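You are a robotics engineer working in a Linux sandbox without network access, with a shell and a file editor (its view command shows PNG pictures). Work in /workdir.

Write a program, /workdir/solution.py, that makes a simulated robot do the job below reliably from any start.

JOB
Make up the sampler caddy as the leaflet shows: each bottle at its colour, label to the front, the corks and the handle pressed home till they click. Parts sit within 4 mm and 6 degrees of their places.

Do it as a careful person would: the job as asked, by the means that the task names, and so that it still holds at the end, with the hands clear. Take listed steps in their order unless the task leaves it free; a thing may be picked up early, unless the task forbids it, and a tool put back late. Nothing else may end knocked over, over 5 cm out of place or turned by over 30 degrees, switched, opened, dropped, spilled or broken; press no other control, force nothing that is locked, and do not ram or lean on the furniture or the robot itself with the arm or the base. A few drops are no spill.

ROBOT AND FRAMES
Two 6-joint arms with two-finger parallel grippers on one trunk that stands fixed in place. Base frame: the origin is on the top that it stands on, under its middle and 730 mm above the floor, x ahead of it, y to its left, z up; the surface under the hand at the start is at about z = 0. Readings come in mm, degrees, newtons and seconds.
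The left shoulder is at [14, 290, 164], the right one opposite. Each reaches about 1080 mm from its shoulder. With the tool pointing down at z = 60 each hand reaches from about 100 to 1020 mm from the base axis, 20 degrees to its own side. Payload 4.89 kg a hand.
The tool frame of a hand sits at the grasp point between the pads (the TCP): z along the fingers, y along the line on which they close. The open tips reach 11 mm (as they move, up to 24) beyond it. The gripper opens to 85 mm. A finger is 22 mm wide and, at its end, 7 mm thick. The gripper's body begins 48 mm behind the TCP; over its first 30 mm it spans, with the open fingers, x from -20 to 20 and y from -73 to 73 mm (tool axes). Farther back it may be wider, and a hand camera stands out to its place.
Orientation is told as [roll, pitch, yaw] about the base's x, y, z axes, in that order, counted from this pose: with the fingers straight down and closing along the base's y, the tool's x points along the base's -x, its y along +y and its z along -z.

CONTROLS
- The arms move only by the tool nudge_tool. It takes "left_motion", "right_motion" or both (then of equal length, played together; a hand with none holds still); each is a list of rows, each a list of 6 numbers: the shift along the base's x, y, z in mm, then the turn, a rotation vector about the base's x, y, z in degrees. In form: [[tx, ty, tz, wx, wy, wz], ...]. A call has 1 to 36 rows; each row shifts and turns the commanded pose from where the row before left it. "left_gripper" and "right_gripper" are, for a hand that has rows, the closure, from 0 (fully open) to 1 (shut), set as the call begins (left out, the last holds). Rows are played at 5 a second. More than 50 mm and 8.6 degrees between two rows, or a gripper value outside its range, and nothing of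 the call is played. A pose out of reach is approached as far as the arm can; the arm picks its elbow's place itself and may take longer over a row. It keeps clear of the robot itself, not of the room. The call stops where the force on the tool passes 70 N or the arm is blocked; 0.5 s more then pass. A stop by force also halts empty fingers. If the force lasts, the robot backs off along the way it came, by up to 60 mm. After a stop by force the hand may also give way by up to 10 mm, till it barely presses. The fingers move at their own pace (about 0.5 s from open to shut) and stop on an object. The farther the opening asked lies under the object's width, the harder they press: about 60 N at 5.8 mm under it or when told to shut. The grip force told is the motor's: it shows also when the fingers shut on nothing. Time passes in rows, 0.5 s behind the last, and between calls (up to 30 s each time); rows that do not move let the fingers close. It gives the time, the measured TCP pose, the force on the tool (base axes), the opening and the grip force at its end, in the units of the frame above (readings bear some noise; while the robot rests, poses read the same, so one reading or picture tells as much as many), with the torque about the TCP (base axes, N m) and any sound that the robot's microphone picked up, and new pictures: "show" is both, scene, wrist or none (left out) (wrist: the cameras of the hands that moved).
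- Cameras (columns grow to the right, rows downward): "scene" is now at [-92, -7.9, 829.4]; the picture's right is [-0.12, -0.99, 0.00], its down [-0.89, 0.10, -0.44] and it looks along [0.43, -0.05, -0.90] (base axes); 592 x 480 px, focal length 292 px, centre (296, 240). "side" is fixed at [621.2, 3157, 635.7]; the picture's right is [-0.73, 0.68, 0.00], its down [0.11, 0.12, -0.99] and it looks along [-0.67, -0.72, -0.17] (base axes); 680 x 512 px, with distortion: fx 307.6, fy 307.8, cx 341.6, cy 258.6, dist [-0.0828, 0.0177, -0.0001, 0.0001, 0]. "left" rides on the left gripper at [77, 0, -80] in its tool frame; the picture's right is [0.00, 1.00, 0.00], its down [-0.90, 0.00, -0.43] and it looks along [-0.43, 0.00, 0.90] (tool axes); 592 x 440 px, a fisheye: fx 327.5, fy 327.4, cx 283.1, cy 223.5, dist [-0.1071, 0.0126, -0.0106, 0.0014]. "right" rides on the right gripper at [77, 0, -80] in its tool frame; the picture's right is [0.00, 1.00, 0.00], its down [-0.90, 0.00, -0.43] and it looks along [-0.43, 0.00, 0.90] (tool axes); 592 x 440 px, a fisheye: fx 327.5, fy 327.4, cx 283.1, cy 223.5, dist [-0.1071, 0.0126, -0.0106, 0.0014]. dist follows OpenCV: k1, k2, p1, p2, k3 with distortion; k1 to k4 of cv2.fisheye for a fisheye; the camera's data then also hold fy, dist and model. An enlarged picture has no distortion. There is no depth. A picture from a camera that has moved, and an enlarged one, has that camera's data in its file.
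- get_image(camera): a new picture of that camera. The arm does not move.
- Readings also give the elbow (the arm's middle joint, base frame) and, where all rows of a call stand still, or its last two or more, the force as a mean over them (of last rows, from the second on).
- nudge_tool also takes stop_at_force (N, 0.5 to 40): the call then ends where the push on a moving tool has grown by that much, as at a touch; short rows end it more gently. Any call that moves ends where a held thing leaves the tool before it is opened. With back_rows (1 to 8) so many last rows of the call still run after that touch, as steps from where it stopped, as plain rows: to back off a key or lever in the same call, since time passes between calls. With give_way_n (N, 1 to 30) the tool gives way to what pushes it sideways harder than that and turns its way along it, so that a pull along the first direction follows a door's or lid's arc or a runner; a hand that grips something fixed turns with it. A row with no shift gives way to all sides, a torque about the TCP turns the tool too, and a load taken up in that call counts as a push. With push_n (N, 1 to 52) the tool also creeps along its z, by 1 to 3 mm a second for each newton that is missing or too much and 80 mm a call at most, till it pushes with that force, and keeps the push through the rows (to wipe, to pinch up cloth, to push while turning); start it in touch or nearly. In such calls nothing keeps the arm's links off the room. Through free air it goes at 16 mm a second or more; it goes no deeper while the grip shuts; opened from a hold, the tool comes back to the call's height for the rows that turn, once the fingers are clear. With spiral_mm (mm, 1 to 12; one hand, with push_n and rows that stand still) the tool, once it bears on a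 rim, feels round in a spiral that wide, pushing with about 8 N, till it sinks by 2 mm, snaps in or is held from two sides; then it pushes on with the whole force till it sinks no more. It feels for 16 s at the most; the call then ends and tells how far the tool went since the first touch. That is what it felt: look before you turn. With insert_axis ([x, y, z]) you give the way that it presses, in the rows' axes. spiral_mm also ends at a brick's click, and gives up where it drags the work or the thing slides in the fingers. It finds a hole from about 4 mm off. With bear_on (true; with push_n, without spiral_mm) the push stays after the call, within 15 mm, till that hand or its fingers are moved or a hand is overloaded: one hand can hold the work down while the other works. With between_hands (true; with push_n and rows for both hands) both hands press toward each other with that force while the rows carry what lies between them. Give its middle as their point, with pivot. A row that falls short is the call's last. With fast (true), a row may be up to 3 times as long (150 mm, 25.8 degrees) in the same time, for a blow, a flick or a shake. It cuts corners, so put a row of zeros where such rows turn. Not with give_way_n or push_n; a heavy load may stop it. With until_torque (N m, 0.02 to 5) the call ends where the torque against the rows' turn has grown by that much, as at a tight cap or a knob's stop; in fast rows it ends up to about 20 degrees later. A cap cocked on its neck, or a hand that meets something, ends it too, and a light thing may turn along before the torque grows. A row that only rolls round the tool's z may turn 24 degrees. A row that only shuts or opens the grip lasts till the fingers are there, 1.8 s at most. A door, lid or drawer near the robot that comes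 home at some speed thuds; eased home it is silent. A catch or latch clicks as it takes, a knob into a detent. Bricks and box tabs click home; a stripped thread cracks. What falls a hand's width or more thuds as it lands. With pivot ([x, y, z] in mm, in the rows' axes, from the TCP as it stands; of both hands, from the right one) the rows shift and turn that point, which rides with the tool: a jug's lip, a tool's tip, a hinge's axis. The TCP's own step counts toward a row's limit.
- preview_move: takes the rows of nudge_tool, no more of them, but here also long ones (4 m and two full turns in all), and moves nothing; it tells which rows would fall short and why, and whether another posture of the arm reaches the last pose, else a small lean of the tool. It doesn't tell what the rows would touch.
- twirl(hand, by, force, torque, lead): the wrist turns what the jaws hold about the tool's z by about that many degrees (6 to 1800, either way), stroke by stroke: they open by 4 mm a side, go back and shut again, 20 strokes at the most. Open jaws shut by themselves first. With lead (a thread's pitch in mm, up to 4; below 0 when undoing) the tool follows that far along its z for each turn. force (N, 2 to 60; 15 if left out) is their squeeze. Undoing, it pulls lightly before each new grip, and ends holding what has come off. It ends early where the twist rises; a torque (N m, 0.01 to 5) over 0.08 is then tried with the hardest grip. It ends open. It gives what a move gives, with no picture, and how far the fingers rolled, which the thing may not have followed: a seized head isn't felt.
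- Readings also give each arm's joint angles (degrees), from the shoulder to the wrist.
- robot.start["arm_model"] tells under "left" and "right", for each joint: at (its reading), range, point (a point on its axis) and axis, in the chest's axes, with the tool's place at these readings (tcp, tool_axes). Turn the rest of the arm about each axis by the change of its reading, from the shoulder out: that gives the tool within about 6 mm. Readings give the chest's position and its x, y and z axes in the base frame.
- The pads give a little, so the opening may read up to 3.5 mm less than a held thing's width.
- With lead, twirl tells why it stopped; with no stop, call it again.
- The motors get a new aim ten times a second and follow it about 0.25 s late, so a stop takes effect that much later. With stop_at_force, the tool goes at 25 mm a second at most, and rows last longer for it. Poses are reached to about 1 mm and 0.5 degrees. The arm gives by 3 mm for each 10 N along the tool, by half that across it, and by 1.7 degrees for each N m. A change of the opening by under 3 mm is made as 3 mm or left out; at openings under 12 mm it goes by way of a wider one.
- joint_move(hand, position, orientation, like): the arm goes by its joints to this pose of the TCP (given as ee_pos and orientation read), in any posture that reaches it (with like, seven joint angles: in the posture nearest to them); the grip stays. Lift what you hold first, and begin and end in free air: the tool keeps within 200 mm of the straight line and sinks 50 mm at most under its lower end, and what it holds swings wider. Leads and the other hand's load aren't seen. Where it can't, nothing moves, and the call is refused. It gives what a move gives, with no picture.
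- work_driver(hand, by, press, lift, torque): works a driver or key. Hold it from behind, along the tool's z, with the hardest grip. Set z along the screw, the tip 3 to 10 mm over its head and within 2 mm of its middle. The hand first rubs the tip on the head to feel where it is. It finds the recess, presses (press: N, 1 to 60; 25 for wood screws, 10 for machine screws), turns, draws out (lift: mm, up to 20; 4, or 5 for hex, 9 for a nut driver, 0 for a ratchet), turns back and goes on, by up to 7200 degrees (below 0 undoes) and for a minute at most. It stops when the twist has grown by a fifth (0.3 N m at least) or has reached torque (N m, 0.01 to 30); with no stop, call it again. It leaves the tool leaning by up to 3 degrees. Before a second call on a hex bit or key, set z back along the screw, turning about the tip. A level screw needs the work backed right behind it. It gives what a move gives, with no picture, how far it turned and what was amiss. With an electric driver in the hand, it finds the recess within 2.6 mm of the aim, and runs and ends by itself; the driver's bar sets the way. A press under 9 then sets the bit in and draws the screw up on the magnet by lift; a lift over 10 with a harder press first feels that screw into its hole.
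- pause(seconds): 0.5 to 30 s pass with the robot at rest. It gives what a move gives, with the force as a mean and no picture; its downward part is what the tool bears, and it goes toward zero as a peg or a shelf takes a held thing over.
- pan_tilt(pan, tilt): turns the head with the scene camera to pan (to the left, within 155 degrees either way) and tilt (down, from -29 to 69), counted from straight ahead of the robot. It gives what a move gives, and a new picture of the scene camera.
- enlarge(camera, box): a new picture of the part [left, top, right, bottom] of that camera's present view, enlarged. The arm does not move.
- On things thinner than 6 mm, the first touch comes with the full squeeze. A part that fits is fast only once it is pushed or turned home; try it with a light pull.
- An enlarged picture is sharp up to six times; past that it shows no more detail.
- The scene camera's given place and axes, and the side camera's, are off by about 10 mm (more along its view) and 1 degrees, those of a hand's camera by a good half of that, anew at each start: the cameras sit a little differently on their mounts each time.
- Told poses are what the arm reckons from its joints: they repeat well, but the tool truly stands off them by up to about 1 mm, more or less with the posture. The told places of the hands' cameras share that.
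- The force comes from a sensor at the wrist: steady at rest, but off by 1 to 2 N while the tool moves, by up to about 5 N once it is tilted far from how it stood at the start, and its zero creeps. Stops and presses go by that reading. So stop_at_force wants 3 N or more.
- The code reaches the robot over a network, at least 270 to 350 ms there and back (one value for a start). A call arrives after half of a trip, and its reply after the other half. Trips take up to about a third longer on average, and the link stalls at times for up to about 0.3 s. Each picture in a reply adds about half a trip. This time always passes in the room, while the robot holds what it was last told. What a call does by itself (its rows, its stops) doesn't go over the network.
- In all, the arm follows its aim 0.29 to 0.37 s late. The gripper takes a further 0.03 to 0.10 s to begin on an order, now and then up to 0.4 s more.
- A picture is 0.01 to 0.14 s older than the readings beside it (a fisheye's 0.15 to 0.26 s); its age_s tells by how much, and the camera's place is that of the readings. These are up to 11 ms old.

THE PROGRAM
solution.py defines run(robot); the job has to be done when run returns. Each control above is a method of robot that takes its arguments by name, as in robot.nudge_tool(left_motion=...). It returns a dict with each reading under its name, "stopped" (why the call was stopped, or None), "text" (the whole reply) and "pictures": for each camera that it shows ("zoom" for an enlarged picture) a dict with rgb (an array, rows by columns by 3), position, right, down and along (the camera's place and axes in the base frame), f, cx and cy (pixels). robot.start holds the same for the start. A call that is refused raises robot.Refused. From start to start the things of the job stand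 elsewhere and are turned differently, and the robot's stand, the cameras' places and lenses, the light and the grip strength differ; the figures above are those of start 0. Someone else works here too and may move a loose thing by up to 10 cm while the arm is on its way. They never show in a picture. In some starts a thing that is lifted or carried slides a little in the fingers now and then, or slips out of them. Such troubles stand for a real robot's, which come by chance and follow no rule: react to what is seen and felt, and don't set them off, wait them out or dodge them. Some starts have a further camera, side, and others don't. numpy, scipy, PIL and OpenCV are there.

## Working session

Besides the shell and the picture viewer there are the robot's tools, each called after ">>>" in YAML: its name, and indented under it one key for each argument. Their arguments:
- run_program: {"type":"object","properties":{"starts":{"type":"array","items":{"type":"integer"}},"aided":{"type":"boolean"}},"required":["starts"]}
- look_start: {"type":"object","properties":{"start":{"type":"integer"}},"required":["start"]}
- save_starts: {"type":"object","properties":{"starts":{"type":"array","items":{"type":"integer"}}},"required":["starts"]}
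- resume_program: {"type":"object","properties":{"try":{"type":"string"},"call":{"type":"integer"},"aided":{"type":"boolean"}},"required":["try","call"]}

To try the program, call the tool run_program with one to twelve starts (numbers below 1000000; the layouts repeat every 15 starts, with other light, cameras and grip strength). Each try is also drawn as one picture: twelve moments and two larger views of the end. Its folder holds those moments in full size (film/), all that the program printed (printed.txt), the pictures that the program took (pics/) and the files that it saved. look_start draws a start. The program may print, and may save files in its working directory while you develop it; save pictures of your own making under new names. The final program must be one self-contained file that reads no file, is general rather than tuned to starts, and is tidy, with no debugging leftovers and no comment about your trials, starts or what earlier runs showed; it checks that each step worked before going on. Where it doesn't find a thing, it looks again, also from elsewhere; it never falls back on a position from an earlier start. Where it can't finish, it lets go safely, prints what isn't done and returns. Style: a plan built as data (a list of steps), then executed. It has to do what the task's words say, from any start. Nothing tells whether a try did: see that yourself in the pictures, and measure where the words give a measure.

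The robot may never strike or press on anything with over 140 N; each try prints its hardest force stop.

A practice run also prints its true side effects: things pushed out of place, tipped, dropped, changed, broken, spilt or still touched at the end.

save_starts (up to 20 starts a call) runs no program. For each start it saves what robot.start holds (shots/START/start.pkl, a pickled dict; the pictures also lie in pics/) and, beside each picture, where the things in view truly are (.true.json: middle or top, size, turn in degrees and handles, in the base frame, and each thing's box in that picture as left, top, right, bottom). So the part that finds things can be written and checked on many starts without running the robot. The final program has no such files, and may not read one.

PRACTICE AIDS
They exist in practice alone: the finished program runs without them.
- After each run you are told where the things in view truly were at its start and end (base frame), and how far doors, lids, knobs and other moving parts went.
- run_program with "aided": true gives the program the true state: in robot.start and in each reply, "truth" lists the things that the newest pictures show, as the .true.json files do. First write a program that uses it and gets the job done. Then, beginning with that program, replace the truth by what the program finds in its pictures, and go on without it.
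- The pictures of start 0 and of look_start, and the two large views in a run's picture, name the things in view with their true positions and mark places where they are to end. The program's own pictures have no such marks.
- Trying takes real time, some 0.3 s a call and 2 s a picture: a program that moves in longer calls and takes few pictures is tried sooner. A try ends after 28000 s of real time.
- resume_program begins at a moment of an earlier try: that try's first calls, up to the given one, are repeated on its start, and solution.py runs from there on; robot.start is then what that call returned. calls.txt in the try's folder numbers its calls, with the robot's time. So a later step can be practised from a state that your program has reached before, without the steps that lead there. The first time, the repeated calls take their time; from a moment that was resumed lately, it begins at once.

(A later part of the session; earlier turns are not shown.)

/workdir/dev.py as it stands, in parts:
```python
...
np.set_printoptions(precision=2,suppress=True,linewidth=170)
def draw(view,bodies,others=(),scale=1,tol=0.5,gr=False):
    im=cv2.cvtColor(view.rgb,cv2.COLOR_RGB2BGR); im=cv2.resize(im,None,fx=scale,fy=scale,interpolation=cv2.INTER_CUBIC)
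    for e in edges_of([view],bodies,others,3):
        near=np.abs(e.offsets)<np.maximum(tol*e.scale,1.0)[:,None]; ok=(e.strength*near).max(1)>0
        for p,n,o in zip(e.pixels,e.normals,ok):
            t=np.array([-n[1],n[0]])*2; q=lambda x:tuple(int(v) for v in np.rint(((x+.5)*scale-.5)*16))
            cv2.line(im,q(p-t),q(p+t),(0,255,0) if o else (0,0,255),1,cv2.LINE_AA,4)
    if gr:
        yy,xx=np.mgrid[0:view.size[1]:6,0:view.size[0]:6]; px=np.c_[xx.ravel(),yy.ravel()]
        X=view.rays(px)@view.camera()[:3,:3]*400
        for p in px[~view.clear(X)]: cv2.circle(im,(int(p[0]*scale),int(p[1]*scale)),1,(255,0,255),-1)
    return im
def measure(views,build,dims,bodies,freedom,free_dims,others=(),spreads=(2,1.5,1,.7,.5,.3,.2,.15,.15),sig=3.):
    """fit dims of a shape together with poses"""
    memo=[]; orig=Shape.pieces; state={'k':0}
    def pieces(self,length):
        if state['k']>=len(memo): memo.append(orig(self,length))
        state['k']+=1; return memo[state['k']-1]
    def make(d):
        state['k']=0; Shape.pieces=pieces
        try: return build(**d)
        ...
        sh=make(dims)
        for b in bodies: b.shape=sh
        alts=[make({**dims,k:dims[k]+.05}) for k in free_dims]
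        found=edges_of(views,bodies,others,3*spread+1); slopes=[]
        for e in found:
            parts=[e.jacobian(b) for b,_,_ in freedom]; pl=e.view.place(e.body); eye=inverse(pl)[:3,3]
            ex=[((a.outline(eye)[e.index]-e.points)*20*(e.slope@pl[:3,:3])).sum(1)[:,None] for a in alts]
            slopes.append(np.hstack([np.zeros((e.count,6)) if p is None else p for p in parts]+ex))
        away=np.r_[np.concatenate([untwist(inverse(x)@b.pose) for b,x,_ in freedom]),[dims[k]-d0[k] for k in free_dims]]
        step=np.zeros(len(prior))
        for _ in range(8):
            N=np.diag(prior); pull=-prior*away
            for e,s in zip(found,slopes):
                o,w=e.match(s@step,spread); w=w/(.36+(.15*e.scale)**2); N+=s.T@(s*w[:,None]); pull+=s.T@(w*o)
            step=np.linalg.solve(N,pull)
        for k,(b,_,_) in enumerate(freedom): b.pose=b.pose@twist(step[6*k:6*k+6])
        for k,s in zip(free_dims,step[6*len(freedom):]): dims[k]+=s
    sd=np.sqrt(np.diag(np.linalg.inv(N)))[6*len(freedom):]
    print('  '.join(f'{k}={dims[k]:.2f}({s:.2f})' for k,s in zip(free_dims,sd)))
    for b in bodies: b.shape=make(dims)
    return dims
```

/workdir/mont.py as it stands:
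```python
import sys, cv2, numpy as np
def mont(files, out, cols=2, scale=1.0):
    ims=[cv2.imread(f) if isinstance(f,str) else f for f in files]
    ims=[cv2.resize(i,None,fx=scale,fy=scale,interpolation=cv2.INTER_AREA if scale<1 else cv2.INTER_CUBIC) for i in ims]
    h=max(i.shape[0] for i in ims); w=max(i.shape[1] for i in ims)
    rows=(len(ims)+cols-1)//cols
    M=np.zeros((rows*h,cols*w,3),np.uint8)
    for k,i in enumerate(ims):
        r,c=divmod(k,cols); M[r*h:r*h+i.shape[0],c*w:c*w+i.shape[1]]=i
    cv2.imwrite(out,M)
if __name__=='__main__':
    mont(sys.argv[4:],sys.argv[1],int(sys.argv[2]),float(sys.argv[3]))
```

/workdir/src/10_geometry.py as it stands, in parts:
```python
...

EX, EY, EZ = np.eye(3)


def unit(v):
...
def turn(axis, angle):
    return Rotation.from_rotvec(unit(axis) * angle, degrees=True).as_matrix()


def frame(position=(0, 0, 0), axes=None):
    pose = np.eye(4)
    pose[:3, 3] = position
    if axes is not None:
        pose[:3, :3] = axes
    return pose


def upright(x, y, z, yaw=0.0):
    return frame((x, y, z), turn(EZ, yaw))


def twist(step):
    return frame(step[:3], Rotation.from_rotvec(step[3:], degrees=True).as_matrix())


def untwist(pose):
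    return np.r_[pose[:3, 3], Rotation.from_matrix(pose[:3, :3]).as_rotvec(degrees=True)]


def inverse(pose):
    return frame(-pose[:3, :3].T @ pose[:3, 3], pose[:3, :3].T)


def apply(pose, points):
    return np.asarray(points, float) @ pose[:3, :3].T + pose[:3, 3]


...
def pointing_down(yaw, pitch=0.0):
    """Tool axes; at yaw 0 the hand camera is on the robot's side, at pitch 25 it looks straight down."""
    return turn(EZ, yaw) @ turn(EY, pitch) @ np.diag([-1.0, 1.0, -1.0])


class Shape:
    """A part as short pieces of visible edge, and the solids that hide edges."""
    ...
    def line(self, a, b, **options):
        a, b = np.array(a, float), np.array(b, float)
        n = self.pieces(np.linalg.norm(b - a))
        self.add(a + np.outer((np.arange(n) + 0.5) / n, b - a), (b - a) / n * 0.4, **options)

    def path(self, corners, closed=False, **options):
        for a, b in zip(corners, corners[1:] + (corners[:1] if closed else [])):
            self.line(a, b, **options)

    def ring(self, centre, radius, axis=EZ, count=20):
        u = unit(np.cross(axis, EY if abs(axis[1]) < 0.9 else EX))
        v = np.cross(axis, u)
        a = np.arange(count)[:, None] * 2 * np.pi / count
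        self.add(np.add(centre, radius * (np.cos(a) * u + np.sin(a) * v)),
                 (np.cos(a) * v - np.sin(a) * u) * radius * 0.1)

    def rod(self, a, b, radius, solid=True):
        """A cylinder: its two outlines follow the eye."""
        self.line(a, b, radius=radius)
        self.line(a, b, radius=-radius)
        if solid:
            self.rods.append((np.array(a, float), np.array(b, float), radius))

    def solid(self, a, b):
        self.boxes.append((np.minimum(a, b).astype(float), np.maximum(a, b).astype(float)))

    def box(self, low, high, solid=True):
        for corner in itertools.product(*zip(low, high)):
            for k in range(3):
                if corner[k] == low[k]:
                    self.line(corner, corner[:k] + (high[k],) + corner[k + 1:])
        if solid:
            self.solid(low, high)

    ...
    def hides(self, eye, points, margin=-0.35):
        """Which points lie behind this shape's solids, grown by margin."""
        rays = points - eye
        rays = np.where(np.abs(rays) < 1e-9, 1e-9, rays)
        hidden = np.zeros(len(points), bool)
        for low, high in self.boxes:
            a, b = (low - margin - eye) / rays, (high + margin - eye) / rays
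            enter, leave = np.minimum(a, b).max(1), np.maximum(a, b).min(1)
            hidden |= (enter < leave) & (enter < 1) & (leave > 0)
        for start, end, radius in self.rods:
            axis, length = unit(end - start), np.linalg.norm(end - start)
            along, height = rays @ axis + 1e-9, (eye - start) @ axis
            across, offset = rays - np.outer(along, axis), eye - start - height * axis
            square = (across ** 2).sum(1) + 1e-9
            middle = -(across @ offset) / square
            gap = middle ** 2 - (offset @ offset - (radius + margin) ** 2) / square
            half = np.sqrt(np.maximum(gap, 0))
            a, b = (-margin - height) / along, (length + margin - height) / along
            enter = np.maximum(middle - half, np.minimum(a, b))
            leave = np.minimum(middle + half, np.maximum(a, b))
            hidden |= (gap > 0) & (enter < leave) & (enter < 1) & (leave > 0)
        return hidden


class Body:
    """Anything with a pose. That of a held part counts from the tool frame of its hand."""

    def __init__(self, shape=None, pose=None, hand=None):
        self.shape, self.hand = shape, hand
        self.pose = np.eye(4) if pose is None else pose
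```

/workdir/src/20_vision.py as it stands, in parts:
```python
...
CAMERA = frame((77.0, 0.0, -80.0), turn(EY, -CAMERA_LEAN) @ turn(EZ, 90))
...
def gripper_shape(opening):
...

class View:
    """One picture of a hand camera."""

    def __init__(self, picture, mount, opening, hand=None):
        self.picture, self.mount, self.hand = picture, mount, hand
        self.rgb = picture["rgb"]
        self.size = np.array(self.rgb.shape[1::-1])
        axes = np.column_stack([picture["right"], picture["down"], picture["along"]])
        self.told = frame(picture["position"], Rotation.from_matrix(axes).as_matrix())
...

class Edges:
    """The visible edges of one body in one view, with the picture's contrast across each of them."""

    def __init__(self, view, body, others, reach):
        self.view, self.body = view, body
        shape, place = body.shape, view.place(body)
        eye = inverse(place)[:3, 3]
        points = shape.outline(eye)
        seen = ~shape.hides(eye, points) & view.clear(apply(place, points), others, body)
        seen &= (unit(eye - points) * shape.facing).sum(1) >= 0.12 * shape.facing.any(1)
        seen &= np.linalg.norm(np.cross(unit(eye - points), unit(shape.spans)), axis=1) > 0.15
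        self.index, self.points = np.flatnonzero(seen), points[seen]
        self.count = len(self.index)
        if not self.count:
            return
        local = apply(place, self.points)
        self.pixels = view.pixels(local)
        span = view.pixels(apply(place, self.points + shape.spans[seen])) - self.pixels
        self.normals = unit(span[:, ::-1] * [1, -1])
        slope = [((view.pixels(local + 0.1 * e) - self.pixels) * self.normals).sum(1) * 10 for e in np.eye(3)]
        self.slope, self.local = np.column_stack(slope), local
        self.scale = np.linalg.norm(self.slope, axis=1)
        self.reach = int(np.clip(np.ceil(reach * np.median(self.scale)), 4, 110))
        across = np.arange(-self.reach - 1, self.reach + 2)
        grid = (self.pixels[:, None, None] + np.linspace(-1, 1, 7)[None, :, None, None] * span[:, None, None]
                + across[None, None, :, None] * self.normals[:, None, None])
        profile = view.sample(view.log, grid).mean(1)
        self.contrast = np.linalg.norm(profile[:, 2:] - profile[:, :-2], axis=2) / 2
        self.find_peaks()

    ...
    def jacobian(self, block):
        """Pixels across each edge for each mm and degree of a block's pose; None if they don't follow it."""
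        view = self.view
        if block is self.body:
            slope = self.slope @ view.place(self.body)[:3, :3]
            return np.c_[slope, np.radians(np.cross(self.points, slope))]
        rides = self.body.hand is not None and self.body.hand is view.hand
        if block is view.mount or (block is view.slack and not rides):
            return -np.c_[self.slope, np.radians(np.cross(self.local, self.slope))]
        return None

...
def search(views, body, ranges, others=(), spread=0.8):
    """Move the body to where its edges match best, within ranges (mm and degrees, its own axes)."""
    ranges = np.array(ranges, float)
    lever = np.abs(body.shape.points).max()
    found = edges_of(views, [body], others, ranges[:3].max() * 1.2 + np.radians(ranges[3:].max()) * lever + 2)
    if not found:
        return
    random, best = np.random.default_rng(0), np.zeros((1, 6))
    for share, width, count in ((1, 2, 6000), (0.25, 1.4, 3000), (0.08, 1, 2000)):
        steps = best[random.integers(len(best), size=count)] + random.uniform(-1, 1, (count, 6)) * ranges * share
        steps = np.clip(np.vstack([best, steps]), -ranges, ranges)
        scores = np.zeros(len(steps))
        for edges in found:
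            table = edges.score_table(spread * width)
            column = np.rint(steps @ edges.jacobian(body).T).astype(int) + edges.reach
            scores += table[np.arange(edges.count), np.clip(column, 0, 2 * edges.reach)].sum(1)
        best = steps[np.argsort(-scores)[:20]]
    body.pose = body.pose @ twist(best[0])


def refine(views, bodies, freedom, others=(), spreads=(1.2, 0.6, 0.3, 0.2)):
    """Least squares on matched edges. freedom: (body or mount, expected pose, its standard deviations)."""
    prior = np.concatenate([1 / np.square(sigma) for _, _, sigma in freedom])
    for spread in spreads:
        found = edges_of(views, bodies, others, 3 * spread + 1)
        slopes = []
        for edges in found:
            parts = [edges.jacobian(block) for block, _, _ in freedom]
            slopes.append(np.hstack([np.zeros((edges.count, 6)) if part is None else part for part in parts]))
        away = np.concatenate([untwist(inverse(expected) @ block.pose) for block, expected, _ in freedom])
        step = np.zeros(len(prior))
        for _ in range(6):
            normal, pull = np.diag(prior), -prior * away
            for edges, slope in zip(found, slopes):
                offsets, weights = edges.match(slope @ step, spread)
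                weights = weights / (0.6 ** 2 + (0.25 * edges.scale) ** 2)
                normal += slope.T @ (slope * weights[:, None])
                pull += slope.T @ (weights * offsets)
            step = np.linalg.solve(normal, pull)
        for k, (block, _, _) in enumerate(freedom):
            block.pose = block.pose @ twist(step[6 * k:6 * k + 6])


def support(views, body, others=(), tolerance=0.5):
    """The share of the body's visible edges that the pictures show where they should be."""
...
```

```bash
cd /workdir && cp -r src tmp/src_v0 && python3 - <<'E'
import re
p='src/10_geometry.py'; s=open(p).read()
s=s[:s.index('class Body:')]+'''class Body:
    """Anything with a pose; that of a held part counts from its hand's tool frame. Fits turn it about pivot."""

    def __init__(self, shape=None, pose=None):
        self.shape, self.hand, self.pivot = shape, None, np.eye(4)
        self.pose = np.eye(4) if pose is None else pose

    def step(self, by):
        self.pose = self.pose @ self.pivot @ twist(by) @ inverse(self.pivot)

    def away_from(self, pose):
        return untwist(inverse(pose @ self.pivot) @ self.pose @ self.pivot)
'''
s=s.replace('''    return turn(EZ, yaw) @ turn(EY, pitch) @ np.diag([-1.0, 1.0, -1.0])''','''    return turn(EZ, yaw) @ turn(EY, pitch) @ DOWN''').replace('EX, EY, EZ = np.eye(3)\n','EX, EY, EZ = np.eye(3)\nDOWN = np.diag([-1.0, 1.0, -1.0])\n')
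s=s.replace('''class Body:''','''    def distance(self, points):
        """How far each point is from this shape's boxes."""
        gaps = [np.linalg.norm(np.maximum(0, np.maximum(low - points, points - high)), axis=1)
                for low, high in self.boxes]
        return np.min(gaps, axis=0)


class Body:''').replace('        return hidden\n\n\n    def distance','        return hidden\n\n    def distance')
open(p,'w').write(s)

p='src/20_vision.py'; s=open(p).read()
a=s.index('class View:'); b=s.index('class Edges:')
s=s[:a]+'''class Lens:
    """Maps between pixels and the camera's frame, for the fisheye and for enlarged pictures."""

    def __init__(self, picture):
        self.size = np.array(picture["rgb"].shape[1::-1])
        self.focal = np.array([picture["f"], picture.get("fy", picture["f"])])
        self.centre = np.array([picture["cx"], picture["cy"]])
        self.fisheye = picture["dist"] if picture.get("model") == "fisheye" else None

    def bend(self, angle):
        return angle * np.polyval(np.r_[self.fisheye[::-1], 1], angle ** 2)

    def pixels(self, points):
        if self.fisheye is None:
            return points[..., :2] / np.maximum(points[..., 2:], 1.0) * self.focal + self.centre
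        radius = np.linalg.norm(points[..., :2], axis=-1, keepdims=True) + 1e-9
        angle = np.minimum(np.arctan2(radius, points[..., 2:]), 1.4)
        return points[..., :2] / radius * self.bend(angle) * self.focal + self.centre

    def inside(self, pixels, border=3):
        good = ((pixels > border) & (pixels < self.size - 1 - border)).all(-1)
        if self.fisheye is not None:
            good &= np.linalg.norm(pixels - self.centre, axis=-1) < 300
        return good


class View:
    """One picture of a hand camera. slack takes up the arm's own error in that posture."""

    def __init__(self, picture, hand):
        self.rgb, self.lens = picture["rgb"], Lens(picture)
        self.hand, self.mount, self.slack = hand, hand.mount, Body()
        self.tool, self.gripper = hand.pose.copy(), gripper_shape(hand.opening)
        self.log = cv2.GaussianBlur(np.log(self.rgb.astype(np.float32) + 25), (0, 0), 0.7)

    def camera(self):
        return self.tool @ CAMERA @ self.slack.pose @ self.mount.pose

    def place(self, body):
        """The body's pose in the camera's frame."""
        return inverse(self.camera() if body.hand is None else CAMERA @ self.mount.pose) @ body.pose

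    def clear(self, points, others=(), own=None):
        """Which points (camera frame) are in the picture and hidden by nothing."""
        mount = CAMERA @ self.mount.pose
        good = self.lens.inside(self.lens.pixels(points)) & (points[:, 2] > 20)
        good &= ~self.gripper.hides(mount[:3, 3], apply(mount, points), 0.5)
        for other in others:
            if other is not own:
                back = inverse(self.place(other))
                good[good] = ~other.shape.hides(back[:3, 3], apply(back, points[good]), 0.4)
        return good

    def sample(self, image, pixels):
        flat = pixels.reshape(-1, pixels.shape[-2], 2).astype(np.float32)
        values = cv2.remap(image, flat[..., 0], flat[..., 1], cv2.INTER_LINEAR, borderMode=cv2.BORDER_REPLICATE)
        return values.reshape(pixels.shape[:-1] + image.shape[2:])


'''+s[b:]
s=s.replace('view.pixels(','view.lens.pixels(')
s=s.replace('''            slope = self.slope @ view.place(self.body)[:3, :3]
            return np.c_[slope, np.radians(np.cross(self.points, slope))]
        rides = self.body.hand is not None and self.body.hand is view.hand
        if block is view.mount or (block is view.slack and not rides):''','''            slope = self.slope @ (view.place(block) @ block.pivot)[:3, :3]
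            return np.c_[slope, np.radians(np.cross(apply(inverse(block.pivot), self.points), slope))]
        if block is view.mount or (block is view.slack and self.body.hand is None):''')
s=s.replace('    body.pose = body.pose @ twist(best[0])','    body.step(best[0])')
s=s.replace('[untwist(inverse(expected) @ block.pose) for block, expected, _ in freedom]','[block.away_from(expected) for block, expected, _ in freedom]')
s=s.replace('block.pose = block.pose @ twist(step[6 * k:6 * k + 6])','block.step(step[6 * k:6 * k + 6])')
s=s.replace('lever = np.abs(body.shape.points).max()','lever = np.abs(apply(inverse(body.pivot), body.shape.points)).max()')
open(p,'w').write(s)

p='dev.py'; s=open(p).read()
s=s.replace("def draw(view","""class FakeHand:
    def __init__(s,pose,opening=85,mount=None): s.pose,s.opening,s.mount=pose,opening,mount or Body()
def logview(l,mount=None):
    return View(l['pic'],FakeHand(frame(l['p'],l['R']),l.get('w',85),mount))
def draw(view""")
s=s[:s.index("    if gr:")]+"    return im\n"+s[s.index("def measure"):]
s=s.replace("[untwist(inverse(x)@b.pose) for b,x,_ in freedom]","[b.away_from(x) for b,x,_ in freedom]").replace("b.pose=b.pose@twist(step[6*k:6*k+6])","b.step(step[6*k:6*k+6])")
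open(p,'w').write(s)
E
cat > src/30_parts.py <<'E'


# ---------------------------------------------------------------- the parts (origin under the middle, front to -y)

PITCH, FLOOR, WALL, POST, PIN_X = 47.1, 8.0, 44.8, 112.0, 100.65
BOTTLE_HEIGHT, YOKE_THICK, STEM, PIN = 135.0, 5.8, 14.7, 19.5


def caddy_shape():
    shape = Shape(6)
    length, width, inner, gap, groove, depth = 109.5, 29.95, 91.8, 21.4, 3.12, 3.4
    for k in (-1, 1):
        shape.path([(k * length, -width, POST), (k * length, width, POST),
                    (k * inner, width, POST), (k * inner, -width, POST)], closed=True)
        shape.ring((k * PIN_X, 0, POST), 4.63, count=12)
        shape.solid((k * inner, -width, 0), (k * length, width, POST))
        shape.solid((-inner, k * (gap + depth), 0), (inner, k * width, WALL))
        shape.line((k * length, -width, 3), (k * length, width, 3))
        shape.line((-length, k * width, 3), (length, k * width, 3))
        shape.line((k * inner, -gap, FLOOR), (k * inner, gap, FLOOR))
        shape.line((-inner, k * width, WALL), (inner, k * width, WALL))
        for j in (-1, 1):
            shape.line((k * length, j * width, 3), (k * length, j * width, POST))
            shape.line((k * inner, j * width, WALL), (k * inner, j * width, POST))
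        ends = [-inner, -PITCH - groove, -PITCH + groove, -groove, groove, PITCH - groove, PITCH + groove, inner]
        for a, b in zip(ends[::2], ends[1::2]):
            shape.line((a, k * gap, WALL), (b, k * gap, WALL))
            shape.line((a, k * gap, FLOOR), (b, k * gap, FLOOR))
            shape.solid((a, k * gap, 0), (b, k * width, WALL))
        for x in (-PITCH, 0, PITCH):
            shape.path([(x - groove, k * gap, WALL), (x - groove, k * (gap + depth), WALL),
                        (x + groove, k * (gap + depth), WALL), (x + groove, k * gap, WALL)])
    shape.solid((-inner, -width, 0), (inner, width, FLOOR))
    return shape


def divider_shape():
    shape, half, width = Shape(4), 2.3, 23.45
    corners = [(-half, -width), (half, -width), (half, width), (-half, width)]
    shape.path([(x, y, 58) for x, y in corners], closed=True)
    shape.path([(x, y, 0.4) for x, y in corners], closed=True)
    for x, y in corners:
        shape.line((x, y, 0.4), (x, y, 58))
    shape.solid((-half, -width, 0), (half, width, 58))
    return shape


def bottle_shape():
    shape, core = Shape(5), 17.2
    for quarter in range(4):
        axes = turn(EZ, 90 * quarter)
        shape.line(axes @ (-14, -core, 87.6), axes @ (14, -core, 87.6))
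        shape.rod(axes @ (15.5, 15.5, 14), axes @ (15.5, 15.5, 84), 2, solid=False)
    shape.solid((-core, -core, 5), (core, core, 87.6))
    shape.rod((0, 0, 103), (0, 0, 133), 10.5, solid=False)
    shape.ring((0, 0, BOTTLE_HEIGHT), 8.2, count=16)
    shape.ring((0, 0, BOTTLE_HEIGHT), 10.3, count=16)
    for x in (-15, 15):
        shape.line((x, -20.2, 41.2), (x, -20.2, 83.2), facing=-EY)
    for z in (46.2, 74.3):
        shape.line((-15, -20.2, z), (15, -20.2, z), facing=-EY)
    return shape


def yoke_shape():
    shape = Shape(8)
    shape.box((-109.5, -21, 0), (109.5, 21, YOKE_THICK))
    for k in (-1.5, -0.5, 0.5, 1.5):
        shape.ring((k * PITCH, 0, YOKE_THICK), 12.25)
    for k in (-1, 1):
        shape.ring((k * PIN_X, 0, YOKE_THICK), 5.5, count=12)
    return shape


def cork_shape():
    shape = Shape(4)
    shape.ring((0, 0, 27), 13.4, count=24)
    shape.ring((0, 0, 26), 14.4, count=24)
    shape.ring((0, 0, STEM), 14.4, count=24)
    shape.rod((0, 0, STEM), (0, 0, 26), 14.4)
    shape.rod((0, 0, 2), (0, 0, STEM), 7)
    return shape


def handle_shape():
    shape, height, bend = Shape(6), 94.5, 16
    shape.rod((-41, 0, height), (41, 0, height), 9.9)
    for k in (-1, 1):
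        shape.ring((k * 45.15, 0, height), 7.4, axis=EX, count=12)
        shape.rod((k * 47, 0, height), (k * (PIN_X - bend), 0, height), 3.85)
        arc = [(k * (PIN_X - bend + bend * np.sin(a)), 0, height - bend + bend * np.cos(a))
               for a in np.linspace(0, np.pi / 2, 5)]
        for a, b in zip(arc, arc[1:]):
            shape.rod(a, b, 3.85)
        shape.rod((k * PIN_X, 0, PIN + 8), (k * PIN_X, 0, height - bend), 3.85)
        shape.rod((k * PIN_X, 0, 4), (k * PIN_X, 0, PIN), 3.9)
        shape.rod((k * PIN_X, 0, PIN), (k * PIN_X, 0, PIN + 4.8), 7.95)
        shape.ring((k * PIN_X, 0, PIN), 7.95, count=16)
        shape.ring((k * PIN_X, 0, PIN + 4.8), 7.95, count=16)
    return shape
E
cat > m5.py <<'E'
from dev import *
log=pickle.load(open('runs/005_start0/log.pkl','rb'))
M={'left':Body(),'right':Body()}
V=[logview(l,M[l['hand']]) for l in log]
C=Body(caddy_shape(),upright(359,-109,0,-66)); C0=C.pose.copy()
cv=[v for v,l in zip(V,log) if l['tag']=='caddy' and v is not V[17]]
fr=[(C,C0,[2,2,.2,.05,.05,1])]+[(m,np.eye(4),[5,5,5,.6,.6,.6]) for m in M.values()]+[(v.slack,np.eye(4),[.3,.3,.3,.05,.05,.05]) for v in cv]
refine(cv,[C],fr,spreads=(6,5,4,3,2,1,.6,.3,.2))
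print(untwist(C.pose),{k:untwist(m.pose) for k,m in M.items()},[round(support([v],C),2) for v in cv])
pickle.dump({k:m.pose for k,m in M.items()},open('tmp/mounts2.pkl','wb'))
ims=[]
for i in range(12):
    for p in [upright(350,147,8,-91)] if i%3<2 else [upright(353,218,8,-95)]:
        b=Body(bottle_shape(),p.copy()); search([V[i]],b,[6,6,0,0,0,6]); refine([V[i]],[b],[(b,b.pose,[3,3,.3,.1,.1,3])])
        print(i,b.away_from(p),round(support([V[i]],b),2)); ims.append(draw(V[i],[b]))
mont([ims[i] for i in (0,2,3,4,6,9)],'tmp/a.png',3)
log=pickle.load(open('runs/009_start0/log.pkl','rb')); ims=[]
for i,sh,pose,tool in [(1,bottle_shape(),upright(350,147,8,-91),(349.5,147,139)),(5,cork_shape(),upright(245,154,9.3,0),(244.5,153.5,49)),(18,handle_shape(),upright(408,-392,8.5,-93),(408,-393,115))]:
    l=log[i]; v=logview(l,M[l['hand']]); R=pointing_down(-1 if i<6 else -93)
    if i==18: print(Rotation.from_matrix(l['R']@DOWN).as_euler('xyz',True))
    b=Body(sh,inverse(frame(tool,R))@pose); b.hand=v.hand; b.pivot=inverse(b.pose); p=b.pose.copy()
    search([v],b,[5,1,5,2,5,3]); refine([v],[b],[(b,p,[2,.3,2,1,2,2])]); print(i,b.away_from(p),support([v],b)); ims.append(draw(v,[b]))
mont(ims,'tmp/b.png',3)
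E
python3 m5.py
```

```text
[ 360.26 -108.84    0.01   -0.01   -0.05  -66.43] {'left': array([ 0.93,  2.01,  2.1 , -0.59,  0.19,  0.45]), 'right': array([ 0.28,  1.67, -6.47,  0.47, -0.11, -0.07])} [np.float32(0.91), np.float32(0.98), np.float32(0.96), np.float32(0.88), np.float32(0.97), np.float32(0.98), np.float32(0.98), np.float32(0.97), np.float32(0.99), np.float32(0.96), np.float32(0.99), np.float32(0.99), np.float32(0.95), np.float32(1.0), np.float32(0.98), np.float32(0.99), np.float32(0.99), np.float32(1.0)]
0 [ 0.63 -0.76  0.32 -0.04  0.    0.4 ] 0.85
1 [ 0.66  0.8   0.2  -0.01  0.01  1.46] 0.86
2 [ 0.35 -0.1   0.32 -0.04 -0.    0.37] 0.8
3 [ 0.3  -0.12  0.08  0.01  0.04 -0.83] 0.85
4 [ 0.16 -0.04  0.06 -0.02  0.04 -1.31] 0.9
5 [ 0.34  1.53  0.05 -0.01  0.01 -0.29] 0.73
6 [-0.27 -1.15  0.01  0.   -0.02  0.79] 0.81
7 [-0.04 -1.08 -0.05  0.03 -0.03 -0.47] 0.88
8 [ 0.24 -0.32  0.12  0.    0.03 -0.05] 0.7
9 [-0.12 -1.26  0.14 -0.05  0.08  2.03] 0.88
10 [-0.06 -1.05  0.16 -0.01  0.08  0.47] 0.94
11 [-0.71  1.01 -0.01  0.    0.02  7.37] 0.72
1 [ 0.55 -0.03 -1.28 -0.13  0.15  0.01] 0.92627287
5 [ 0.16 -0.52  0.63  0.55 -0.46  0.2 ] 1.0
[-0.1  0.  87. ]
18 [-0.48 -0.28  0.12 -0.13  0.42  0.01] 0.8489936
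```

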